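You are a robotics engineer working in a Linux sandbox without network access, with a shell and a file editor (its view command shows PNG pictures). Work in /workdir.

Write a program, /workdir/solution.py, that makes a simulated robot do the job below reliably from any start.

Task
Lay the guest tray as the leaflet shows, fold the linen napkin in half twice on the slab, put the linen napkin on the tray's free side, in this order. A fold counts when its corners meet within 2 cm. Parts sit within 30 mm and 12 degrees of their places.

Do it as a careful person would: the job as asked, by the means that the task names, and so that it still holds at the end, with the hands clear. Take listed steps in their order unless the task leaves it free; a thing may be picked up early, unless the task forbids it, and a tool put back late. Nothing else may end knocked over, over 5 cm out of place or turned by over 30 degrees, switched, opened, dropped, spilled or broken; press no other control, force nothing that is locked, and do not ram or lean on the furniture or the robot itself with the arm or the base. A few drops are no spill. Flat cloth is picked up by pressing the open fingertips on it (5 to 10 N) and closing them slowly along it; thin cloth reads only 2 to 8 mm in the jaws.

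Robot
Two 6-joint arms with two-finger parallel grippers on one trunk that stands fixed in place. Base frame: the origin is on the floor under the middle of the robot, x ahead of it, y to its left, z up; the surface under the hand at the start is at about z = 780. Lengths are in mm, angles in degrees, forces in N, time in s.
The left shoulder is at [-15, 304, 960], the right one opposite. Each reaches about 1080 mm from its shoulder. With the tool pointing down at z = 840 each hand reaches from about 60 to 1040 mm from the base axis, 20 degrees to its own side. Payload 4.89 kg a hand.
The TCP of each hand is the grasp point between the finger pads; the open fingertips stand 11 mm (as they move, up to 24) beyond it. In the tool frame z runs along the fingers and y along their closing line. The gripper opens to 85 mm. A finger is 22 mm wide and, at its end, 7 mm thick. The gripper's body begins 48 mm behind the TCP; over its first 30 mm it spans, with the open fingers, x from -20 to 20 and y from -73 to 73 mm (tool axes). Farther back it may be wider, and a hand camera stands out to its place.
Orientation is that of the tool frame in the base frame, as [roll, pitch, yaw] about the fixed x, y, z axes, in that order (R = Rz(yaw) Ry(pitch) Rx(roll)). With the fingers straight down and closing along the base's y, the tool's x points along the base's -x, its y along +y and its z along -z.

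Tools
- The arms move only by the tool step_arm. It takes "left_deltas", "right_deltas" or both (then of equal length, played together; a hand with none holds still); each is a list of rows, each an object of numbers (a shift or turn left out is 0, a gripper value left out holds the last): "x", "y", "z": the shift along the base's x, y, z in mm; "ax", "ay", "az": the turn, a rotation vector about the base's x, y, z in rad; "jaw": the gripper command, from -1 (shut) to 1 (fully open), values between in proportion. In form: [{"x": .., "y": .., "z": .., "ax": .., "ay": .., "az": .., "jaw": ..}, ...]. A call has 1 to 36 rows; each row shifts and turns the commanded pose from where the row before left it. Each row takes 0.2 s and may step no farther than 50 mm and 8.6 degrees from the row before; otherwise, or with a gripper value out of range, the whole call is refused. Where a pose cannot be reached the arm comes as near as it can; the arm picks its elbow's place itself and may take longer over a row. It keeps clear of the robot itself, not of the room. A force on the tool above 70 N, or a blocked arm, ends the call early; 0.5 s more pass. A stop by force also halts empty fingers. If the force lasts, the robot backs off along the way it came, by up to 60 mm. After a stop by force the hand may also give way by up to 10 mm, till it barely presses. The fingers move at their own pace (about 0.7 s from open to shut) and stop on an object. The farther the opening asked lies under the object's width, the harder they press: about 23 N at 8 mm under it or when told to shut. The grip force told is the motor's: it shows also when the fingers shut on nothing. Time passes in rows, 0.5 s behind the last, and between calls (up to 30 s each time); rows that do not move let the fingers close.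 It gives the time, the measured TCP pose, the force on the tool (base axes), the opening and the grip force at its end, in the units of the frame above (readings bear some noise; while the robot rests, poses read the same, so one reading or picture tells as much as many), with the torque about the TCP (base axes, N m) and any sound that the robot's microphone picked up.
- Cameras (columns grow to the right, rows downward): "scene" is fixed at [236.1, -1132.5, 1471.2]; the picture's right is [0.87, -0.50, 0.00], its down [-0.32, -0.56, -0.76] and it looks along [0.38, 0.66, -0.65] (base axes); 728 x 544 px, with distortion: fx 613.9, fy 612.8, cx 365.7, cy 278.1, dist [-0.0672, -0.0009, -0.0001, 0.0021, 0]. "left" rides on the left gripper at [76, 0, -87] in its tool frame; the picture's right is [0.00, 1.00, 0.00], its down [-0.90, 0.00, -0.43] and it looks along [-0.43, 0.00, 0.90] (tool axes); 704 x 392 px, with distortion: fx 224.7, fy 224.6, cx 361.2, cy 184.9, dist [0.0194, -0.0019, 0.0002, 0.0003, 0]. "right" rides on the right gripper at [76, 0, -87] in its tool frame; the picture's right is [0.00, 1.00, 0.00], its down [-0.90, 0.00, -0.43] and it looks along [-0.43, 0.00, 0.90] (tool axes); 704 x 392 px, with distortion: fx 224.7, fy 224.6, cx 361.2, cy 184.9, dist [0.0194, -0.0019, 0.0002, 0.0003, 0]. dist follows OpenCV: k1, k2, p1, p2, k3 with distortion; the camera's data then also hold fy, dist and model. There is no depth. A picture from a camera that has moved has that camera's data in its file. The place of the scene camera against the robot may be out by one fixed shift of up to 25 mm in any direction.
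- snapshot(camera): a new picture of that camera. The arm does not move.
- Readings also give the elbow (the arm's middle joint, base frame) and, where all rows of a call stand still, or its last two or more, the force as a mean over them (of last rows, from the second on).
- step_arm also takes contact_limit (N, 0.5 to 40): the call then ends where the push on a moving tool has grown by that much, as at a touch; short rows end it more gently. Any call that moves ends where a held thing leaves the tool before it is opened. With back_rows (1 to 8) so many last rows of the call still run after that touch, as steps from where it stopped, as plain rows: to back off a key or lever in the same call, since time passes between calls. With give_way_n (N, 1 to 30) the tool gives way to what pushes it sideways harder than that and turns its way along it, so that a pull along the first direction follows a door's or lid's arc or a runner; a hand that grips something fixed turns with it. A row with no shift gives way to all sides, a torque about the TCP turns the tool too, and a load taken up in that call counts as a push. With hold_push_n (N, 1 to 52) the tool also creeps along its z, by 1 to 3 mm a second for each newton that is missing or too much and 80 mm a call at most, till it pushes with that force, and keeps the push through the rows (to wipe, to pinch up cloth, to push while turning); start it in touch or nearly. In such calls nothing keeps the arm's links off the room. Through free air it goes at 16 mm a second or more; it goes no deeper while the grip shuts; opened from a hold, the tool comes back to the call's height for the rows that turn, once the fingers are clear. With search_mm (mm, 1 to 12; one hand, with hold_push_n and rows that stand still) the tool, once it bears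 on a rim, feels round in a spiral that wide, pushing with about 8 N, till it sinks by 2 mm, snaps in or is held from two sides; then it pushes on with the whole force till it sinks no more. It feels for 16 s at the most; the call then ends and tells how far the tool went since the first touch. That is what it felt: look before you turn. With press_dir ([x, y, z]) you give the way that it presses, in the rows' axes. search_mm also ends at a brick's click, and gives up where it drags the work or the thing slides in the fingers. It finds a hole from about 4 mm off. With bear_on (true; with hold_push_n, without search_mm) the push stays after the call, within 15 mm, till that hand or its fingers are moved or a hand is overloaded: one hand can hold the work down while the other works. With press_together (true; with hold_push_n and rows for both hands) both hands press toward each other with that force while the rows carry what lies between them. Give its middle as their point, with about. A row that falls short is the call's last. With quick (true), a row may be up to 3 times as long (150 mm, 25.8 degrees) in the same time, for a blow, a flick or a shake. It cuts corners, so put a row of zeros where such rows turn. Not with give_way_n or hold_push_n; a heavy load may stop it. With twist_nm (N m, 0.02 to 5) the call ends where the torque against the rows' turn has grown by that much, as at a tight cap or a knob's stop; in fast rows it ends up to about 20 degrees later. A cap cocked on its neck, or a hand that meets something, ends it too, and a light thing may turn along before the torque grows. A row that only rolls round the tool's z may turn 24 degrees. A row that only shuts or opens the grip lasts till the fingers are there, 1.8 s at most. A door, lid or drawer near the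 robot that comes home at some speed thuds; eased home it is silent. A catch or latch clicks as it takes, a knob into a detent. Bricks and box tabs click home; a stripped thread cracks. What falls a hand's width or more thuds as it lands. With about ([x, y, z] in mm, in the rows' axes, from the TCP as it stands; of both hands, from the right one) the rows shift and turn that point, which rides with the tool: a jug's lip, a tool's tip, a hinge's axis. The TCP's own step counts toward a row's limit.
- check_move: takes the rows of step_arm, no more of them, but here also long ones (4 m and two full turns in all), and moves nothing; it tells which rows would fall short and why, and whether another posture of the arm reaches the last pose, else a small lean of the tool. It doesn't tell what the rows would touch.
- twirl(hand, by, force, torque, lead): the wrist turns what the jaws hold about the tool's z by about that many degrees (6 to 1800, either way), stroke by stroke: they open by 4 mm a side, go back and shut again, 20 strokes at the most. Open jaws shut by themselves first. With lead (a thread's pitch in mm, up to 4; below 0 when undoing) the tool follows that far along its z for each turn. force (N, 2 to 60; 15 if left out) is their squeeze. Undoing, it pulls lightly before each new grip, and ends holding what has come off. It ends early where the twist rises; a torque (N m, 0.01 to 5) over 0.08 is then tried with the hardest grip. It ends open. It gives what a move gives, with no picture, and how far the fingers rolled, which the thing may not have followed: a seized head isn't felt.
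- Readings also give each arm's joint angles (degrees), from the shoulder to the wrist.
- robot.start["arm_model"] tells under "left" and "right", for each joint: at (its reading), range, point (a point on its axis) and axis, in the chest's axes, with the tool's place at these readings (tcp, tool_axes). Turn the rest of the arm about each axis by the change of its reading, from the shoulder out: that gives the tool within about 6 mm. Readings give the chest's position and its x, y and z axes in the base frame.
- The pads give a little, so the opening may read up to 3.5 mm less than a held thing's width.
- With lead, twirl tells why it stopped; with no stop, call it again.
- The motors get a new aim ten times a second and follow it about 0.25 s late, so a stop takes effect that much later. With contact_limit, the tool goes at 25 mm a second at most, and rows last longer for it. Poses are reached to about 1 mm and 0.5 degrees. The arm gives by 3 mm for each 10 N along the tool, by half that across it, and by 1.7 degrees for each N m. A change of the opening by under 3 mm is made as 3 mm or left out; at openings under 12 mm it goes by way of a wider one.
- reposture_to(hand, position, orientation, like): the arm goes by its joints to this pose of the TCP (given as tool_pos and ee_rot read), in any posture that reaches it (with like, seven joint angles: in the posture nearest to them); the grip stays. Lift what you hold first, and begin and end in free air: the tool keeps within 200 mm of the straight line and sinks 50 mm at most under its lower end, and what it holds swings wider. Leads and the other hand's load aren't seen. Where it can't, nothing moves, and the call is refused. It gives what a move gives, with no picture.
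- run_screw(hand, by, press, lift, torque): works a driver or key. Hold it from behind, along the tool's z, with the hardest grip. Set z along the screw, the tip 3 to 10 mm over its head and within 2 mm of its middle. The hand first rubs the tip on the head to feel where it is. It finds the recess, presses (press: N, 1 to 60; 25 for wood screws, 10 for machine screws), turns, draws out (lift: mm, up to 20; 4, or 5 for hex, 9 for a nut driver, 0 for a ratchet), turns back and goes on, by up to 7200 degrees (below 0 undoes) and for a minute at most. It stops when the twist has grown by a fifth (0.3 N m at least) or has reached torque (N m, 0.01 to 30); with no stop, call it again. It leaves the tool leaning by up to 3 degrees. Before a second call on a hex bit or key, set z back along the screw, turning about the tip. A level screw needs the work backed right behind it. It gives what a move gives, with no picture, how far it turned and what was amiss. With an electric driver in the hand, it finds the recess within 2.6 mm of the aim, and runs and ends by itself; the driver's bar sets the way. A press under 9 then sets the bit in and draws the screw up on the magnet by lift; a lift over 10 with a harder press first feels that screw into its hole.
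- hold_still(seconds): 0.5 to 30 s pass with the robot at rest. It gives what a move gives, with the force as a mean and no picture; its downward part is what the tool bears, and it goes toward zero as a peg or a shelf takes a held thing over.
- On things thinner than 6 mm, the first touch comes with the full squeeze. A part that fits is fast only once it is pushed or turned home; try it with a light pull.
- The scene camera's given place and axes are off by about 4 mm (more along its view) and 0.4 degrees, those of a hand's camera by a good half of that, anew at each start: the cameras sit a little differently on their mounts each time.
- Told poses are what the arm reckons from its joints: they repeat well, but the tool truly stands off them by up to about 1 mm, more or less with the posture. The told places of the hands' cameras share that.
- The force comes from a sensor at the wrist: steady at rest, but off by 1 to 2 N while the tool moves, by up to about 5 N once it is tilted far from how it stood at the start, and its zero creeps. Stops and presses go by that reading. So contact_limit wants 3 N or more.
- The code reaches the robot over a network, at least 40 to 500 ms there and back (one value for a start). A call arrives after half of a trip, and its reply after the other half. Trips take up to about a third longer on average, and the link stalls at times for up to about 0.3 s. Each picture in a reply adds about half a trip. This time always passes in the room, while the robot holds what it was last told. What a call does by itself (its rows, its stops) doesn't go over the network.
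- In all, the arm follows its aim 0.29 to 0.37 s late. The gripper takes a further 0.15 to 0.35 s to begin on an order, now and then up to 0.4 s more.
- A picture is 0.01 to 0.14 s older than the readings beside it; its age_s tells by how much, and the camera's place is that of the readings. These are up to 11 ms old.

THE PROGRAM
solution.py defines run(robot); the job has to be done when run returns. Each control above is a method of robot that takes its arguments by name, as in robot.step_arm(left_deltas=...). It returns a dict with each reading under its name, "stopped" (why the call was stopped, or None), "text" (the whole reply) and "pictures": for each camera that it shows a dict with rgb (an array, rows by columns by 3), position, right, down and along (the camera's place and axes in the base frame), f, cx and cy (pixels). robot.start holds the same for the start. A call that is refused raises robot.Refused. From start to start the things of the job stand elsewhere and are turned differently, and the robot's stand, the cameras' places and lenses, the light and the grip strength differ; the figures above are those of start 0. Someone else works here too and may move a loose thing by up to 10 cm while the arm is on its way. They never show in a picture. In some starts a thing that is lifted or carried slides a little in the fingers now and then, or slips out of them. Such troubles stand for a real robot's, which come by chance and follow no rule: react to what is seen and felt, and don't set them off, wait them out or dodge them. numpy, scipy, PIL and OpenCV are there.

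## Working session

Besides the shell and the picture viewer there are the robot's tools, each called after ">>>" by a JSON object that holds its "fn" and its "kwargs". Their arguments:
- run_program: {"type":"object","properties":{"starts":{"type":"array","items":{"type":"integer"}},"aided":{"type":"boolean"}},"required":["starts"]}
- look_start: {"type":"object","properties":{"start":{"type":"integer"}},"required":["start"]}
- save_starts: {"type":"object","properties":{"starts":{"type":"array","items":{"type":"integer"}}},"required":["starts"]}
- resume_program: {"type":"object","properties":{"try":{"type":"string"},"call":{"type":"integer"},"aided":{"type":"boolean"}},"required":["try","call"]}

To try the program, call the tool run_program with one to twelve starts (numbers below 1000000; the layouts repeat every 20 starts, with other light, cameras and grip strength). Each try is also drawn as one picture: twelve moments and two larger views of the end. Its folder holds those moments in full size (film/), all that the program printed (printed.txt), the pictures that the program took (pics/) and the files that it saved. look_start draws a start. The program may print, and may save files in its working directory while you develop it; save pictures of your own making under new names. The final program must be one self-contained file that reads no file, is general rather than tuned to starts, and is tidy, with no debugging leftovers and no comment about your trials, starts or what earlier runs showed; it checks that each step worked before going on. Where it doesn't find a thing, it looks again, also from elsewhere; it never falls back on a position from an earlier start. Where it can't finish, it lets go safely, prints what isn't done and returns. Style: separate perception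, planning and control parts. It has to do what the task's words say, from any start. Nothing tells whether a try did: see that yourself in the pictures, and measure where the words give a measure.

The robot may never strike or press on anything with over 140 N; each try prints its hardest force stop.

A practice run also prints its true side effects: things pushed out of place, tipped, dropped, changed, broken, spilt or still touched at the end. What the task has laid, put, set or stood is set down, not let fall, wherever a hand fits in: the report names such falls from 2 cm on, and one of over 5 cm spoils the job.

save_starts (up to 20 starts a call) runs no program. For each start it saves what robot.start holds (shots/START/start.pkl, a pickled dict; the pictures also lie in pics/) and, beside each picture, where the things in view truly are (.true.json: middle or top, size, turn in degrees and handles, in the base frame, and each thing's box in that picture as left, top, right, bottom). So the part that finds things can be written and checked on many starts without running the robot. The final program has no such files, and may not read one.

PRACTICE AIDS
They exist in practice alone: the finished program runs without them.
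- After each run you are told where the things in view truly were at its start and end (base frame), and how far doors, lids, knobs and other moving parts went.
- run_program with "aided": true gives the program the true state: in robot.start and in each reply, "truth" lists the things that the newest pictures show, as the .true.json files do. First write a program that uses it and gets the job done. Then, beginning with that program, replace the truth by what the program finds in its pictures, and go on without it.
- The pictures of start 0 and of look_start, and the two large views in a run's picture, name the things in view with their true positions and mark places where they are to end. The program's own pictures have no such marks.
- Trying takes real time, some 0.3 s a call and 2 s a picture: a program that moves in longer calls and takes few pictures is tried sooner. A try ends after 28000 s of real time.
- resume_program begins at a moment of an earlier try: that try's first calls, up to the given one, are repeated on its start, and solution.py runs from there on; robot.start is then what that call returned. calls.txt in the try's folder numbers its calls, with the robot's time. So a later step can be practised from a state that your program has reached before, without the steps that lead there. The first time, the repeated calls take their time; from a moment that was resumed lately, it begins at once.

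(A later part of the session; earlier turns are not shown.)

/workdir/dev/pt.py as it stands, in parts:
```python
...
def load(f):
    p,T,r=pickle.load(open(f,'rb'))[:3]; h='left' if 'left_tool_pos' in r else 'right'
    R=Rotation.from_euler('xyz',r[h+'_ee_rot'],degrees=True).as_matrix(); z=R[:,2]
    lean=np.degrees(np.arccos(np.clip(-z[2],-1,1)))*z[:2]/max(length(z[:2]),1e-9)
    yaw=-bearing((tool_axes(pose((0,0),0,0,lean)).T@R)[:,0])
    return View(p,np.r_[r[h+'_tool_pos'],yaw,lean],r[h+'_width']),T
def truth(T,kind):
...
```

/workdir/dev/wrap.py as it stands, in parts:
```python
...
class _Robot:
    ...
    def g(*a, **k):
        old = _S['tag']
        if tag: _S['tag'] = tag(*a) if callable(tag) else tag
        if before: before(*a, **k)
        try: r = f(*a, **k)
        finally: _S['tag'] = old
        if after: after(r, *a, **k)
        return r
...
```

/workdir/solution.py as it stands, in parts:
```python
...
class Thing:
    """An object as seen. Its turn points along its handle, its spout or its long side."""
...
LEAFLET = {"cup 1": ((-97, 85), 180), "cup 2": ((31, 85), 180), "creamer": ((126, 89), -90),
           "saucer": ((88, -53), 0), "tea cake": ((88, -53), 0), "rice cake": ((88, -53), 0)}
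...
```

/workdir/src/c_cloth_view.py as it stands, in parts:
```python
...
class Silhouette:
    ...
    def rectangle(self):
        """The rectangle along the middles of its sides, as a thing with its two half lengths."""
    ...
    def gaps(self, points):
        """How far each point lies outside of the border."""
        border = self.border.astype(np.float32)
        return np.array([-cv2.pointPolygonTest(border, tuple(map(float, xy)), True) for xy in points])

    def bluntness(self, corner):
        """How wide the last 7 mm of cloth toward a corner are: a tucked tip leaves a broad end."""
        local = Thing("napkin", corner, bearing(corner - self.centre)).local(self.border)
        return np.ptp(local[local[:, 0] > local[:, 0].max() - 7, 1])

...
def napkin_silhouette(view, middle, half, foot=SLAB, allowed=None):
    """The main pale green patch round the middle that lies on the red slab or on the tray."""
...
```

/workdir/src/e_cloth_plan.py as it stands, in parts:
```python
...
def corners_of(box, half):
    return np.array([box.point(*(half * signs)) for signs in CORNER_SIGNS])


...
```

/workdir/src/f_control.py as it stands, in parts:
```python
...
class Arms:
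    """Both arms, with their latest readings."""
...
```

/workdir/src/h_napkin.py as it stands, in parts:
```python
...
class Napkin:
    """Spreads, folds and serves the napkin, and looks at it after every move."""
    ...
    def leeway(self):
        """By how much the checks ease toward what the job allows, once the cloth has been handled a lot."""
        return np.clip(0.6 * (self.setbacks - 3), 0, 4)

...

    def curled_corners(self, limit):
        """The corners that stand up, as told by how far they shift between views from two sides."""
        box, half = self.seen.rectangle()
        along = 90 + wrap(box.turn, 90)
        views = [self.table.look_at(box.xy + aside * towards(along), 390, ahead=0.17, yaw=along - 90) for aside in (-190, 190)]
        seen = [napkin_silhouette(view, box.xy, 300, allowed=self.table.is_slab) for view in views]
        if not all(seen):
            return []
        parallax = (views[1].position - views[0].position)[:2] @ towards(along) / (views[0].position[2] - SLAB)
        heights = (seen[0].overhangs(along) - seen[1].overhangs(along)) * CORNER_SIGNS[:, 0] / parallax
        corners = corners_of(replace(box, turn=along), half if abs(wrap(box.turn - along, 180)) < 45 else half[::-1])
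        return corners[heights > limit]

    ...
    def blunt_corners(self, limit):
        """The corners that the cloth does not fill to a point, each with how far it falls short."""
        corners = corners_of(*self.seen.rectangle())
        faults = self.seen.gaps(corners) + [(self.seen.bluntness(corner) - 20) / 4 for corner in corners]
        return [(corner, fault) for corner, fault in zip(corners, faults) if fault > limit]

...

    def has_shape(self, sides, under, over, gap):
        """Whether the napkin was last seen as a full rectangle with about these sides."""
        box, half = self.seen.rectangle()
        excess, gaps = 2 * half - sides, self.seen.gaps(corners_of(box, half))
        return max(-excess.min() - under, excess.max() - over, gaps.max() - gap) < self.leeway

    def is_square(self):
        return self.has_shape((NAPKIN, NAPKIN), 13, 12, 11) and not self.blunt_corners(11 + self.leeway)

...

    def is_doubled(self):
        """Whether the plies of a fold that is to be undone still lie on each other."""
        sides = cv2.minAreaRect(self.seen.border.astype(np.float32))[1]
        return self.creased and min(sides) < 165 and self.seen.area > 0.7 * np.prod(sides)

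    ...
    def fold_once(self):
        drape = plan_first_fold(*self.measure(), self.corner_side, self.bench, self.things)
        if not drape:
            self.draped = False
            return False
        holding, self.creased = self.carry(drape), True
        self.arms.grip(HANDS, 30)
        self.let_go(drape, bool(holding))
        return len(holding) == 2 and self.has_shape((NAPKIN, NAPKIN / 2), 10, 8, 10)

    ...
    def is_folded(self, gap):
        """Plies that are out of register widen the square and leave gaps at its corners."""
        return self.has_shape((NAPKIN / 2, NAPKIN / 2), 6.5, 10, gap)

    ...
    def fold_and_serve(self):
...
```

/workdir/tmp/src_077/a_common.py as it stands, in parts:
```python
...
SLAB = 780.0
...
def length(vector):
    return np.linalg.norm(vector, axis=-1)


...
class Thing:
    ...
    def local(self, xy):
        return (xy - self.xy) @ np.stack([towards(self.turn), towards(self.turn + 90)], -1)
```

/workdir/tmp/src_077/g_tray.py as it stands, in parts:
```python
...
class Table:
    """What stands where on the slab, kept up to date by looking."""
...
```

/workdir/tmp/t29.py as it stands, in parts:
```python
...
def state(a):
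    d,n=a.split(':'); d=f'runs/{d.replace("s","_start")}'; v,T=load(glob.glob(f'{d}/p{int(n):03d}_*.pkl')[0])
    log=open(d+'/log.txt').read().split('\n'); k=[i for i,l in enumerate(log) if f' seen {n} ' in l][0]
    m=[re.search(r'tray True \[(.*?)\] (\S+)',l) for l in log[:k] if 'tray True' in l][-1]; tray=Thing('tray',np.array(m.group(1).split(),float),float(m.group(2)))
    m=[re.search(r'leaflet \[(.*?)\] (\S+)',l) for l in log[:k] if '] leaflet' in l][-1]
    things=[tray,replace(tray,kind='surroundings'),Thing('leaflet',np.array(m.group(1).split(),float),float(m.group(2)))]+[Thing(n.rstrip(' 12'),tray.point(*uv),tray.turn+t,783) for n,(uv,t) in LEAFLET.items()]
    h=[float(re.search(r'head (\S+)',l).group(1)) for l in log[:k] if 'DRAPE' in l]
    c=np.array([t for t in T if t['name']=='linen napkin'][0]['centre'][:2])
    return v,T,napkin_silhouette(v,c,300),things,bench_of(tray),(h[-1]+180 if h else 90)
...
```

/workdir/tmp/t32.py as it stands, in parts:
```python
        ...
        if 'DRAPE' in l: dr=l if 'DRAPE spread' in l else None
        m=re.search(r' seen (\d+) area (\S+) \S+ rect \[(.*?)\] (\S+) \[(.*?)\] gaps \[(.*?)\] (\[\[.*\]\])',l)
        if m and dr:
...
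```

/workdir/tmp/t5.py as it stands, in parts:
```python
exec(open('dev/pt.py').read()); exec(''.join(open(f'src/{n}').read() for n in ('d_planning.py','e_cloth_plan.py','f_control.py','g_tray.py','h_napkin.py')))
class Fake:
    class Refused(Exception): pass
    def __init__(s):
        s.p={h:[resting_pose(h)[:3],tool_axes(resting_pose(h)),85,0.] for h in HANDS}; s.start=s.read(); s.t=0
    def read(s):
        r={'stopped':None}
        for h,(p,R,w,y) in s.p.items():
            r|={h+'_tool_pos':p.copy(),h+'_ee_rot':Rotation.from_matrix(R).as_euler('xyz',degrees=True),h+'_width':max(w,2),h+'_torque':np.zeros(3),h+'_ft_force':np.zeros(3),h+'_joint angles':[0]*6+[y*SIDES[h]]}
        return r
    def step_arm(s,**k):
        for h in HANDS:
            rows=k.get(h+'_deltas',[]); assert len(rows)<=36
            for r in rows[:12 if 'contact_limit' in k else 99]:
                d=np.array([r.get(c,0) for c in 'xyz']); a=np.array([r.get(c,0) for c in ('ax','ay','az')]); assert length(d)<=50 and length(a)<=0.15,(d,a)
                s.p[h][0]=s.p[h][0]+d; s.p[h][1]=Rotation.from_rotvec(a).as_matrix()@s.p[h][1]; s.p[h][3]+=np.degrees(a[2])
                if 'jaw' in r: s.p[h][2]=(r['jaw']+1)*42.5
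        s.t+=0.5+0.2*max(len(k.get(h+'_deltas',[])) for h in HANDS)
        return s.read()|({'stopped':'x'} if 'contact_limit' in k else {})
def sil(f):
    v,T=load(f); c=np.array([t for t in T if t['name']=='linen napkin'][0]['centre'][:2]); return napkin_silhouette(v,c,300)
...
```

View /workdir/tmp/a.png

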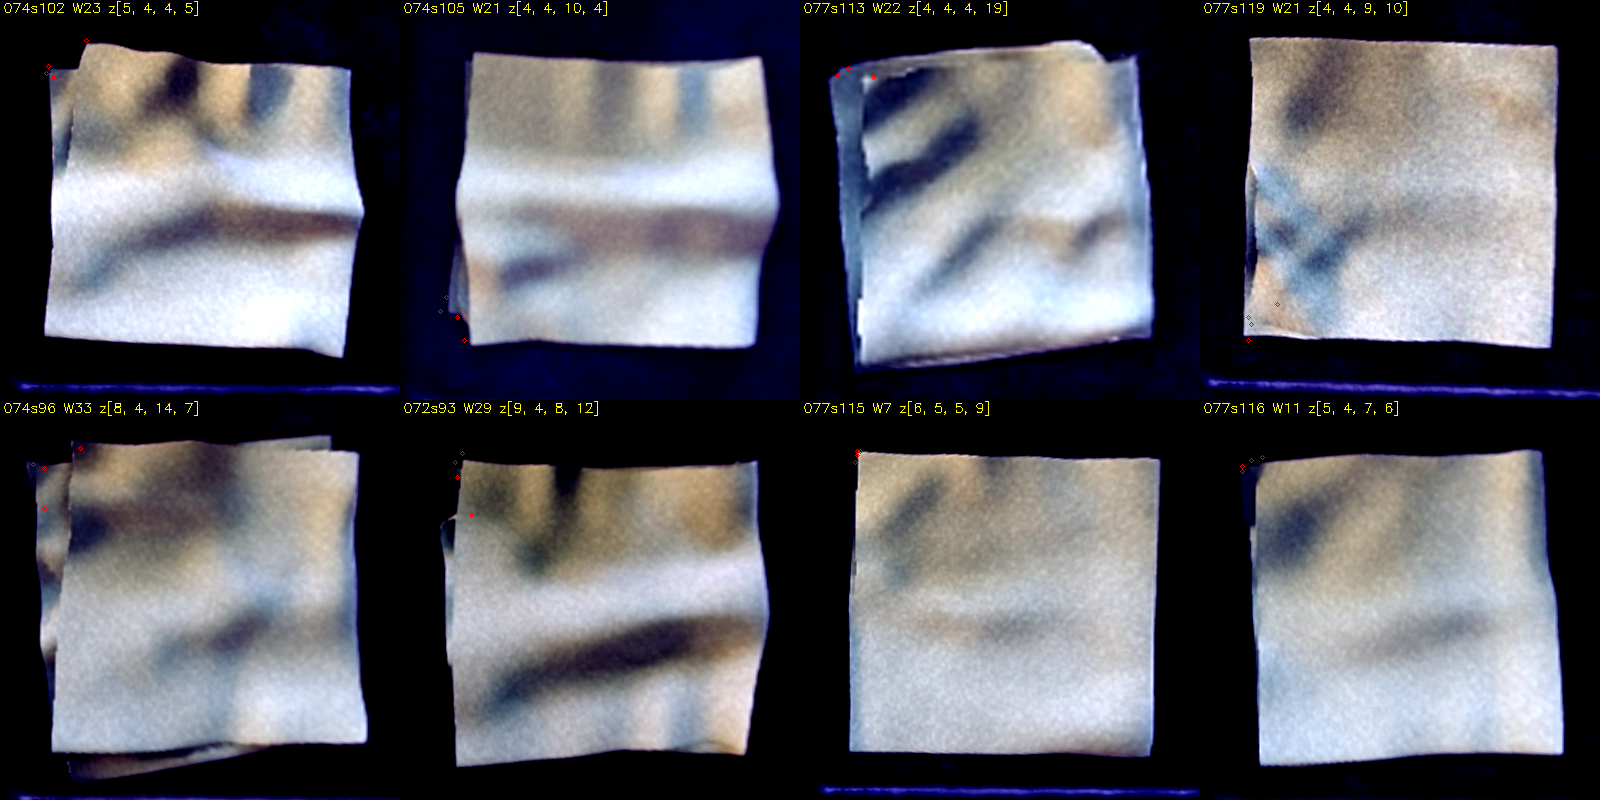

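```bash
cd /workdir && cat > tmp/t34.py <<'E'
import sys; sys.path.insert(0,'/workdir/dev')
from pt import *
exec(open('src/d_planning.py').read()+open('src/e_cloth_plan.py').read())
def notch(s,c):
    hull=cv2.convexHull(s.border.astype(np.float32))
    P=s.border[length(s.border-c)<30]
    return max([cv2.pointPolygonTest(hull,tuple(map(float,p)),True) for p in P],default=30)
R=[]
for b in sys.argv[1:]:
  for d in sorted(glob.glob(f'runs/{b}_start*')):
    F=sorted(glob.glob(d+'/p*_right_serve.pkl')+glob.glob(d+'/p*_right_fold_again.pkl'))
    last=None
    for f in F:
        v,T=load(f); n=[t for t in T if t['name']=='linen napkin']
        if not n: continue
        n=n[0]; c=np.array(n['centre'][:2]); own=np.array(n['own_corners']); W=length(own[:,None]-own).max()
        if W>70 or (last is not None and abs(own-last).max()<1): continue
        last=own
        tr=truth(T,'tray'); on=bool(tr) and (abs(tr[0].local(c))<(216,152)).all()
        s=napkin_silhouette(v,c,300,783. if on else SLAB)
        if not s or not s.whole: continue
        box,h=s.rectangle(); C=corners_of(box,h); k=np.argmin(length(C-own.mean(0)[:2])); g=s.gaps(C); N=np.array([notch(s,x) for x in C])
        R.append((W,f"{d[5:8]} {d[-3:]} {'tray' if on else 'slab'} W {W:4.0f} flat {length(own[:,None,:2]-own[:,:2]).max():3.0f} sides {2*h} gap open {g[k]:4.1f} max {g.max():4.1f} notch open {N[k]:4.1f} max {N.max():4.1f} blunt {s.bluntness(C[k]):4.1f}"))
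for W,l in sorted(R): print(l)
E
python tmp/t34.py 072 074 077
```

```text
074 t98 tray W    6 flat   6 sides [141.5 136.1] gap open  2.8 max  2.8 notch open  1.8 max  2.6 blunt 15.9
077 115 tray W    7 flat   5 sides [138.3 135. ] gap open  1.6 max  2.0 notch open  1.5 max  1.5 blunt 14.8
072 t95 tray W    7 flat   3 sides [139.8 136.6] gap open  1.4 max  1.4 notch open  0.8 max  2.1 blunt 14.8
077 115 slab W    7 flat   7 sides [140.2 134.2] gap open  2.8 max  2.8 notch open  1.2 max  1.5 blunt 17.0
077 116 slab W    8 flat   8 sides [141.5 137.5] gap open  4.2 max  4.2 notch open  1.3 max  2.5 blunt 19.1
074 t98 slab W    8 flat   8 sides [143.1 137.7] gap open  1.9 max  1.9 notch open  1.5 max  3.0 blunt 17.0
077 109 tray W    9 flat   6 sides [140.3 133.8] gap open  3.2 max  3.2 notch open  1.6 max  2.6 blunt 15.9
074 102 slab W    9 flat   9 sides [138.8 134.7] gap open  2.7 max  2.7 notch open  1.5 max  2.4 blunt 17.0
072 t95 slab W   10 flat   8 sides [141.8 137.3] gap open  1.3 max  2.0 notch open  2.1 max  2.1 blunt 14.8
077 113 tray W   10 flat  10 sides [139.7 137.5] gap open  4.4 max  6.6 notch open  2.0 max  4.0 blunt 17.5
077 116 tray W   11 flat  11 sides [137.3 136.4] gap open  4.1 max  4.1 notch open  4.3 max  4.3 blunt 19.1
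077 109 slab W   11 flat  10 sides [142.1 136.2] gap open  4.9 max  4.9 notch open  1.4 max  2.6 blunt 23.3
072 t85 tray W   12 flat  12 sides [138.6 138.4] gap open  5.2 max  5.2 notch open  3.2 max  3.5 blunt 22.3
074 105 slab W   12 flat   8 sides [142.5 136.3] gap open  4.1 max  4.1 notch open  1.9 max  3.3 blunt 20.2
072 t85 slab W   12 flat  12 sides [142.2 136.4] gap open  2.2 max  2.2 notch open  2.6 max  2.6 blunt 17.0
077 108 slab W   12 flat  12 sides [145.6 140.9] gap open  3.0 max  3.0 notch open  1.5 max  2.2 blunt 21.2
072 t88 slab W   12 flat   9 sides [145.5 142.3] gap open  1.1 max  1.2 notch open  1.9 max  1.9 blunt 17.0
077 117 tray W   13 flat  12 sides [136.3 133.6] gap open  4.1 max  4.2 notch open  1.7 max  2.7 blunt 24.4
072 t92 tray W   13 flat  13 sides [139.9 136. ] gap open  4.3 max  4.3 notch open  4.8 max  4.8 blunt 24.4
077 117 tray W   13 flat  13 sides [135.6 132.9] gap open  3.5 max  3.7 notch open  3.4 max  3.4 blunt 19.5
072 t88 tray W   14 flat  12 sides [142.6 134. ] gap open  4.3 max  4.3 notch open  2.0 max  2.2 blunt 19.1
077 117 slab W   14 flat  14 sides [138.8 134.6] gap open  4.6 max  4.6 notch open  1.1 max  2.6 blunt 19.1
074 t97 tray W   15 flat  15 sides [143.  140.2] gap open  4.2 max  5.8 notch open  3.7 max  3.7 blunt 23.4
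074 103 slab W   15 flat  15 sides [141.7 136.6] gap open  3.7 max  3.7 notch open  2.4 max  2.4 blunt 21.2
077 111 tray W   15 flat  15 sides [139.4 131.3] gap open  5.4 max  5.4 notch open  1.9 max  1.9 blunt 17.0
074 103 tray W   16 flat  16 sides [139.  131.4] gap open  4.4 max  5.7 notch open  1.9 max  6.1 blunt 17.0
077 111 slab W   16 flat  16 sides [140.7 137.2] gap open  4.0 max  4.0 notch open  1.5 max  2.9 blunt 17.0
077 113 slab W   16 flat  11 sides [142.  137.4] gap open  3.5 max  3.5 notch open  1.4 max  3.0 blunt 17.0
074 t97 slab W   19 flat  18 sides [145.5 141.1] gap open  4.4 max  4.4 notch open  5.5 max  5.5 blunt 10.6
077 119 slab W   21 flat  20 sides [142.8 138.5] gap open  2.5 max  2.5 notch open  2.0 max  2.2 blunt 15.9
077 119 tray W   21 flat  21 sides [140.  136.4] gap open  1.5 max  1.8 notch open  1.4 max  2.6 blunt 14.8
074 105 tray W   21 flat  21 sides [140.5 129.5] gap open  8.3 max  8.3 notch open  3.6 max  3.6 blunt 27.7
074 t96 slab W   22 flat  19 sides [144.4 140.3] gap open  3.5 max  6.0 notch open  2.7 max  6.8 blunt 20.1
074 104 tray W   23 flat  22 sides [136.6 134.4] gap open  7.5 max  7.5 notch open  3.0 max  4.5 blunt 30.0
074 102 tray W   23 flat  23 sides [138.1 130.4] gap open  7.7 max  7.7 notch open  6.0 max  6.0 blunt 32.9
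074 104 tray W   24 flat  24 sides [139.6 135.6] gap open  4.6 max  4.6 notch open  4.4 max  4.4 blunt 28.7
074 107 slab W   24 flat  24 sides [150.1 144.4] gap open  7.3 max 11.4 notch open  4.6 max  8.2 blunt 28.8
072 t84 tray W   25 flat  24 sides [140.8 134.9] gap open  8.7 max  8.7 notch open  7.5 max  7.5 blunt 29.7
072 t92 slab W   25 flat  25 sides [145.  137.2] gap open  6.9 max  6.9 notch open  3.8 max  3.8 blunt 35.0
072 t91 slab W   27 flat  27 sides [152.7 144.5] gap open  6.4 max 20.3 notch open  5.5 max  7.3 blunt 17.1
072 t93 slab W   27 flat  27 sides [147.4 140. ] gap open  8.5 max  8.5 notch open  5.7 max  5.7 blunt 14.9
072 t93 tray W   29 flat  28 sides [143.1 131.1] gap open  5.8 max  8.0 notch open  5.1 max  5.1 blunt 15.9
072 t84 slab W   32 flat  32 sides [143.9 136.4] gap open  8.0 max  8.0 notch open  5.0 max  5.0 blunt 27.7
074 t96 tray W   33 flat  31 sides [144.1 143.8] gap open  4.3 max  7.3 notch open  6.7 max  6.7 blunt 10.6
077 119 slab W   35 flat  35 sides [146.6 141. ] gap open  9.0 max  9.0 notch open  2.7 max  3.0 blunt 28.7
074 104 slab W   36 flat  35 sides [143.7 142.3] gap open  6.7 max  6.7 notch open  5.6 max  5.6 blunt 15.9
077 112 slab W   38 flat  38 sides [147.5 136.9] gap open 13.4 max 13.4 notch open  6.9 max  6.9 blunt 44.3
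072 t89 slab W   50 flat  50 sides [150.6 141. ] gap open 20.4 max 20.4 notch open 12.4 max 12.4 blunt 56.7
072 t87 slab W   51 flat  51 sides [149.4 143.4] gap open 14.6 max 14.6 notch open  8.3 max  8.3 blunt 55.8
074 100 slab W   58 flat  57 sides [153.6 147.2] gap open  9.1 max 19.1 notch open 10.9 max 11.0 blunt 15.0
074 101 slab W   66 flat  66 sides [139.2 138.2] gap open  5.1 max  6.6 notch open  1.9 max  2.6 blunt 21.2
```

```bash
cd /workdir && sed -i 's|blunt {s.bluntness(C\[k\]):4.1f}"|fault {max(g+[(s.bluntness(x)-20)/4 for x in C]):4.1f}"|' tmp/t34.py && python tmp/t34.py 072 074 077 | awk '{print $1,$2,$3,"W",$5,"gapmax",$(NF-7),"notch",$(NF-2),"fault",$NF}' | column -c 200
```

```text
bash: column: command not found
```

```bash
cd /workdir && python tmp/t34.py 072 074 077 | sed -E 's/flat.*gap open +\S+ max +(\S+) notch open +(\S+) max +(\S+)/gap \1 notch \3/' | paste - - 
```

```text
074 t98 tray W    6 gap 2.8 notch 2.6 fault  1.8	077 115 tray W    7 gap 2.0 notch 1.5 fault  1.3
072 t95 tray W    7 gap 1.4 notch 2.1 fault  0.3	077 115 slab W    7 gap 2.8 notch 1.5 fault  2.0
077 116 slab W    8 gap 4.2 notch 2.5 fault  4.0	074 t98 slab W    8 gap 1.9 notch 3.0 fault  1.2
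077 109 tray W    9 gap 3.2 notch 2.6 fault  2.2	074 102 slab W    9 gap 2.7 notch 2.4 fault  2.0
072 t95 slab W   10 gap 2.0 notch 2.1 fault  0.7	077 113 tray W   10 gap 6.6 notch 4.0 fault  5.5
077 116 tray W   11 gap 4.1 notch 4.3 fault  3.9	077 109 slab W   11 gap 4.9 notch 2.6 fault  5.7
072 t85 tray W   12 gap 5.2 notch 3.5 fault  5.8	074 105 slab W   12 gap 4.1 notch 3.3 fault  4.1
072 t85 slab W   12 gap 2.2 notch 2.6 fault  1.5	077 108 slab W   12 gap 3.0 notch 2.2 fault  3.3
072 t88 slab W   12 gap 1.2 notch 1.9 fault  0.5	077 117 tray W   13 gap 4.2 notch 2.7 fault  5.2
072 t92 tray W   13 gap 4.3 notch 4.8 fault  5.4	077 117 tray W   13 gap 3.7 notch 3.4 fault  3.3
072 t88 tray W   14 gap 4.3 notch 2.2 fault  4.3	077 117 slab W   14 gap 4.6 notch 2.6 fault  4.4
074 t97 tray W   15 gap 5.8 notch 3.7 fault  5.1	074 103 slab W   15 gap 3.7 notch 2.4 fault  4.0
077 111 tray W   15 gap 5.4 notch 1.9 fault  4.7	074 103 tray W   16 gap 5.7 notch 6.1 fault  6.0
077 111 slab W   16 gap 4.0 notch 2.9 fault  3.3	077 113 slab W   16 gap 3.5 notch 3.0 fault  2.7
074 t97 slab W   19 gap 4.4 notch 5.5 fault  3.7	077 119 slab W   21 gap 2.5 notch 2.2 fault  1.5
077 119 tray W   21 gap 1.8 notch 2.6 fault  0.5	074 105 tray W   21 gap 8.3 notch 3.6 fault 10.2
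074 t96 slab W   22 gap 6.0 notch 6.8 fault  6.2	074 104 tray W   23 gap 7.5 notch 4.5 fault 10.0
074 102 tray W   23 gap 7.7 notch 6.0 fault 10.9	074 104 tray W   24 gap 4.6 notch 4.4 fault  6.7
074 107 slab W   24 gap 11.4 notch 8.2 fault 10.4	072 t84 tray W   25 gap 8.7 notch 7.5 fault 11.2
072 t92 slab W   25 gap 6.9 notch 3.8 fault 10.6	072 t91 slab W   27 gap 20.3 notch 7.3 fault 24.9
072 t93 slab W   27 gap 8.5 notch 5.7 fault  7.2	072 t93 tray W   29 gap 8.0 notch 5.1 fault  7.0
072 t84 slab W   32 gap 8.0 notch 5.0 fault  9.9	074 t96 tray W   33 gap 7.3 notch 6.7 fault  9.3
077 119 slab W   35 gap 9.0 notch 3.0 fault 11.2	074 104 slab W   36 gap 6.7 notch 5.6 fault  5.7
077 112 slab W   38 gap 13.4 notch 6.9 fault 19.4	072 t89 slab W   50 gap 20.4 notch 12.4 fault 29.6
072 t87 slab W   51 gap 14.6 notch 8.3 fault 23.5	074 100 slab W   58 gap 19.1 notch 11.0 fault 18.0
074 101 slab W   66 gap 6.6 notch 2.6 fault  9.3	
```

```bash
cd /workdir && python - <<'E'
def sub(path, old, new):
    s=open(path).read(); assert s.count(old)==1,(path,old[:50],s.count(old)); open(path,'w').write(s.replace(old,new))
H='src/h_napkin.py'
sub(H,'def has_shape(self, sides, under, over, gap):','def has_shape(self, sides, under, over, gap, leeway=0):')
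sub(H,'gaps.max() - gap) < self.leeway','gaps.max() - gap) < leeway')
sub(H,'13, 12, 11) and not self.blunt_corners(11 + self.leeway)','13, 12, 11, self.leeway) and not self.blunt_corners(11 + self.leeway / 4)')
sub(H,'NAPKIN / 2), 10, 8, 10)','NAPKIN / 2), 10, 8, 10, self.leeway / 2)')
sub(H,'6.5, 10, gap)','8, 10, gap) and not self.blunt_corners(6.5)')
sub(H,'''"""By how much the checks ease toward what the job allows, once the cloth has been handled a lot."""
        return np.clip(0.6 * (self.setbacks - 3), 0, 4)''','''"""By how much the checks on the way ease, once much handling has wrinkled the cloth."""
        return np.clip(self.setbacks - 2, 0, 6)''')
E
sed -n 215,300p src/h_napkin.py; ./build.sh dev; grep -n "DONE serve False" -B22 runs/077_start108/log.txt | cut -c1-200 | grep -v push
```

```text
            return False
        holding = self.carry(drape)
        self.arms.grip(HANDS, 20)
        self.arms.withdraw(HANDS, 50)
        if not holding:
            self.look(self.seen.centre)
            return False
        self.draped, self.spine = False, drape.heading
        self.corner_side = self.spine + 135 * np.sign(wrap(self.corner_side - self.spine))
        self.look_at_square(drape.laid_centre)
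        return len(holding) == 2 and self.is_folded(5.5)

    def look_at_square(self, xy):
        """The twice folded napkin, its turn pointing to its spine."""
        box, _ = self.look(xy, 230, hand="right", yaw=self.spine).rectangle()
        return replace(box, turn=self.spine + wrap(box.turn - self.spine, 90), foot=self.table.foot_at(box.xy, "napkin"))

    def is_folded(self, gap):
        """Plies that are out of register widen the square and leave gaps at its corners."""
        return self.has_shape((NAPKIN / 2, NAPKIN / 2), 8, 10, gap) and not self.blunt_corners(6.5)

    def tow(self, way, force):
        """Draw the napkin along the way by a pleat. Returns where its middle should then be."""
        arms, (grasp, *way) = self.arms, way
        arms.travel({"right": raised(grasp, 46)}, self.things, PLEAT)
        arms.move({"right": [grasp]}, step=15)
        if arms.pleat("right", force) and arms.haul("right", way):
            arms.smooth({"right": np.zeros(2)}, 12, PLEAT + 16, 6)
        else:
            arms.grip(["right"], 30)
        middle = fingertips(arms.pose("right")) - (NAPKIN / 4 - PLEAT_INSET) * towards(self.spine)
        arms.withdraw(["right"], 50)
        return middle

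    def slide(self, first, last):
        arms = self.arms
        arms.travel({"right": raised(first, 46)}, self.things, BITE)
        arms.move({"right": [first]}, step=15)
        arms.press({"right": rows_between(in_steps([[first, last]], 6, 3)[0]) + [row()] * 2}, 5)
        arms.withdraw(["right"], 50)
        return self.table.tray.point(*FREE_SIDE)

    def serve(self):
        """Bring the folded napkin to the tray's free side; True if it lies there, still folded."""
        table, xy = self.table, self.seen.centre
        for attempt in range(6):
            table.check_tray()
            square = self.look_at_square(xy)
            off, askew = length(table.tray.local(square.xy) - FREE_SIDE), abs(wrap(square.turn - table.tray.turn))
            if off < 19 + attempt and askew < 8.5 + attempt / 2:
                return self.is_folded(6.5)
            plan = plan_slide if off < 80 else plan_tow
            way = self.has_shape((NAPKIN / 2, NAPKIN / 2), 20, 16, 16) and plan(square, table.tray, self.things)
            if not way:
                break
            xy = self.slide(*way) if plan is plan_slide else self.tow(way, 9 if attempt else 4.5)
        return False

    def fold_and_serve(self):
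        self.look(self.table.known["napkin"].xy, 360)
        for _ in range(12):
            self.spread()
            if self.fold_once() and self.fold_again() and self.serve():
                return
            self.setbacks += 1
        raise Failure("the napkin's corners do not meet")


def run(robot):
    arms = Arms(robot)
    table = Table(arms)
    steps = {"laying the tray": lambda: lay_tray(arms, table),
             "folding the napkin and putting it on the tray": Napkin(arms, table).fold_and_serve,
             "the last check of the tray": lambda: check_laid_tray(arms, table)}
    try:
        for name, step in list(steps.items()):
            step()
            del steps[name]
    except (Failure, robot.Refused) as trouble:
        print(f"Stopped: {trouble}. Not done: {'; '.join(steps)}.")
        arms.set_down()
    arms.travel({}, table.things())
1753 solution.py
170-[641]       > grip0 [(61.2, 0.1), (0.0, 26.3)] [[483, -2, 784], [490, -12, 785], [479, -10, 781], [483, -4, 781]] W 12.0 top [(31.0, [5.0, 4.0, 4.0, 10.0])]
171-[641]       > pre30 [(61.2, 0.1), (0.0, 26.3)] [[483, -2, 784], [490, -12, 785], [479, -10, 781], [483, -4, 781]] W 12.0 top [(31.0, [5.0, 4.0, 4.0, 10.0])]
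172-[642]       > grip30 [(61.2, 0.1), (30.1, 0.0)] [[483, -2, 784], [490, -12, 785], [479, -10, 781], [483, -4, 781]] W 12.0 top [(31.0, [5.0, 4.0, 4.0, 10.0])]
173-[644]   towed [[483, -2, 784], [490, -12, 785], [479, -10, 781], [483, -4, 781]] W 12.0 [(31.0, [5.0, 4.0, 4.0, 10.0])]
174-[649] tray True [ 601.2 -410.4] -90 s0.62 err [-1.8 -1.4] 0 tilt 0
175-[656]   seen 60 area 0.22 True rect [548.6 -67.5] 90.1 [140.7 119.6] gaps [ 3.4 11.6 10.7  4.8] [[483, -2, 784], [490, -12, 785], [479, -10, 781], [483, -4, 781]]
178-[670]     bite [16.0] [[488, -9, 784], [497, -18, 785], [486, -18, 781], [489, -11, 781]]
179-[670]       > pre12 [(61.2, 0.0), (16.0, 1.1)] [[488, -9, 784], [497, -18, 785], [486, -18, 781], [489, -11, 781]] W 13.0 top [(42.0, [3.0, 4.0, 7.0, 5.0])]
180-[671]       > grip12 [(61.2, 0.1), (12.4, 1.4)] [[488, -10, 784], [498, -19, 785], [487, -19, 781], [489, -12, 781]] W 13.0 top [(43.0, [2.0, 4.0, 7.0, 5.0])]
181-[671]       > pre8 [(61.2, 0.1), (12.4, 1.4)] [[488, -10, 784], [498, -19, 785], [487, -19, 781], [489, -12, 781]] W 13.0 top [(43.0, [2.0, 4.0, 7.0, 5.0])]
182-[673]       > grip8 [(61.2, 0.1), (8.8, 4.8)] [[489, -11, 784], [498, -20, 785], [487, -20, 781], [490, -14, 781]] W 13.0 top [(44.0, [2.0, 4.0, 9.0, 5.0])]
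183-[676] STOPPED stopped in row 11 (right hand): the held thing left the tool; the commanded pose is now the measured one
184-[676]     off 147.4 False {'right': [-0.5, 146.0, 19.8, 0.1, -0.0, -10.5]}
185-[676]       > pre0 [(61.2, 0.0), (7.9, 0.0)] [[487, -64, 784], [495, -74, 785], [485, -74, 781], [488, -67, 781]] W 13.0 top [(42.0, [4.0, 4.0, 4.0, 9.0])]
186-[678]       > grip0 [(61.2, 0.1), (0.0, 26.7)] [[487, -64, 784], [495, -74, 785], [485, -74, 781], [488, -67, 781]] W 13.0 top [(42.0, [4.0, 4.0, 4.0, 9.0])]
187-[678]       > pre30 [(61.2, 0.1), (0.0, 26.7)] [[487, -64, 784], [495, -74, 785], [485, -74, 781], [488, -67, 781]] W 13.0 top [(42.0, [4.0, 4.0, 4.0, 9.0])]
188-[680]       > grip30 [(61.2, 0.1), (30.1, 0.0)] [[487, -64, 784], [495, -74, 785], [485, -74, 781], [488, -67, 781]] W 13.0 top [(42.0, [4.0, 4.0, 4.0, 9.0])]
189-[681]   towed [[487, -64, 784], [495, -74, 785], [485, -74, 781], [488, -67, 781]] W 13.0 [(42.0, [4.0, 4.0, 4.0, 9.0])]
190-[685] tray True [ 600.7 -410.2] -90 s0.62 err [-2.3 -1.2] 0 tilt 0
191-[689]   seen 62 area 0.06 True rect [ 358.  -188.3] 91.0 [129.4  34.4] gaps [ 1.2 -1.2  7.8  3.7] [[487, -64, 784], [495, -74, 785], [485, -74, 781], [488, -67, 781]]
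192:[689] DONE serve False sb0 [[487, -64, 784], [495, -74, 785], [485, -74, 781], [488, -67, 781]] W 13.0
```

```bash
cd /workdir && cp -r src tmp/src_078 && python - <<'E'
import ast,builtins
s=open('solution.py').read(); t=ast.parse(s)
names={n.id for n in ast.walk(t) if isinstance(n,ast.Name) and isinstance(n.ctx,ast.Load)}
d={n.id for n in ast.walk(t) if isinstance(n,ast.Name) and isinstance(n.ctx,ast.Store)}|{n.name for n in ast.walk(t) if isinstance(n,(ast.FunctionDef,ast.ClassDef))}|{a.arg for n in ast.walk(t) if isinstance(n,ast.arguments) for a in n.args+n.kwonlyargs+[x for x in (n.vararg,n.kwarg) if x]}|{(a.asname or a.name) for n in ast.walk(t) if isinstance(n,(ast.Import,ast.ImportFrom)) for a in n.names}
print(names-d-set(dir(builtins)))
attrs={n.attr for n in ast.walk(t) if isinstance(n,ast.Attribute) and isinstance(n.value,ast.Name) and n.value.id in('self','arms','table')}
print(attrs-d-{n.attr for n in ast.walk(t) if isinstance(n,ast.Attribute) and isinstance(n.ctx,ast.Store)})
E
cat > tmp/t35.py <<'E'
# dry run of Napkin with a fake robot and saved silhouettes
import sys; sys.path.insert(0,'/workdir/tmp')
from t29 import *
exec(''.join(open(f'src/{n}').read() for n in ('f_control.py','g_tray.py','h_napkin.py')))
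src=open('tmp/t5.py').read(); exec(src[src.index('class Fake'):src.index('def sil(')].replace("r={'stopped':None}","r={'stopped':None,'clock':getattr(s,'t',0)}").replace("h+'_width':max(w,2),","h+'_width':max(w,2),h+'_grip_force':20. if w<9 else 0.,"))
log=open('runs/077_start113/log.txt').read()
ns=re.findall(r' seen (\d+) ',log); S=[state(f'077s113:{n}') for n in ns]
rb=Fake(); arms=Arms(rb); tb=Table(arms); th=S[0][3]; tb.known={'tray':th[0],'surroundings':th[1],'leaflet':th[2],**dict(zip(LEAFLET,th[3:])),'napkin':Thing('napkin',S[0][2].centre)}
tb.check_tray=lambda:None
N=Napkin(arms,tb); it=iter(zip(ns,S))
def look(*a,**k):
    n,s=next(it); N.seen=s[2]; print(' look',n,round(rb.t),round(N.seen.area/275**2,2),round(N.corner_side)); return N.seen
N.look=look; tb.look_at=lambda *a,**k:S[7][0] if a[0][1]>N.seen.centre[1] else S[8][0]
for f in ('iron','fold_once','fold_again','serve','is_doubled','curled_corners'):
    def w(f=f,g=getattr(N,f)):
        def h(*a): r=g(*a); print('  ',f,r); return r
        return h
    setattr(N,f,w())
try: N.fold_and_serve()
except StopIteration: print('out of pictures')
E
python tmp/t35.py 2>&1 | tail -50
```

```text
{'trouble', 'ASKEW'}
set()
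 look 39 0 0.25 90
 look 40 31 0.52 305
   is_doubled False
 look 41 66 0.97 180
   is_doubled False
 look 43 91 0.98 180
 look 44 102 0.99 180
 look 46 111 0.99 180
   iron False
 look 47 147 0.84 360
   is_doubled False
 look 48 182 0.96 180
   is_doubled False
 look 50 204 0.96 180
 look 51 212 0.98 180
 look 52 221 0.99 180
   curled_corners [[446.9 317.4]
 [753.8  80.2]]
 look 56 242 0.99 180
   iron True
 look 57 242 0.99 180
 look 58 242 0.5 180
 look 63 264 0.5 382
   fold_once True
 look 64 264 0.51 382
 look 65 264 0.26 382
 look 67 296 0.26 43
   fold_again True
Traceback (most recent call last):
  File "/workdir/tmp/t35.py", line 19, in <module>
    try: N.fold_and_serve()
         ~~~~~~~~~~~~~~~~^^
  File "<string>", line 659, in fold_and_serve
  File "/workdir/tmp/t35.py", line 16, in h
    def h(*a): r=g(*a); print('  ',f,r); return r
                 ~^^^^
  File "<string>", line 644, in serve
  File "<string>", line 611, in look_at_square
  File "/workdir/tmp/t35.py", line 12, in look
    n,s=next(it); N.seen=s[2]; print(' look',n,round(rb.t),round(N.seen.area/275**2,2),round(N.corner_side)); return N.seen
                                                                 ^^^^^^^^^^^
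AttributeError: 'NoneType' object has no attribute 'area'
```

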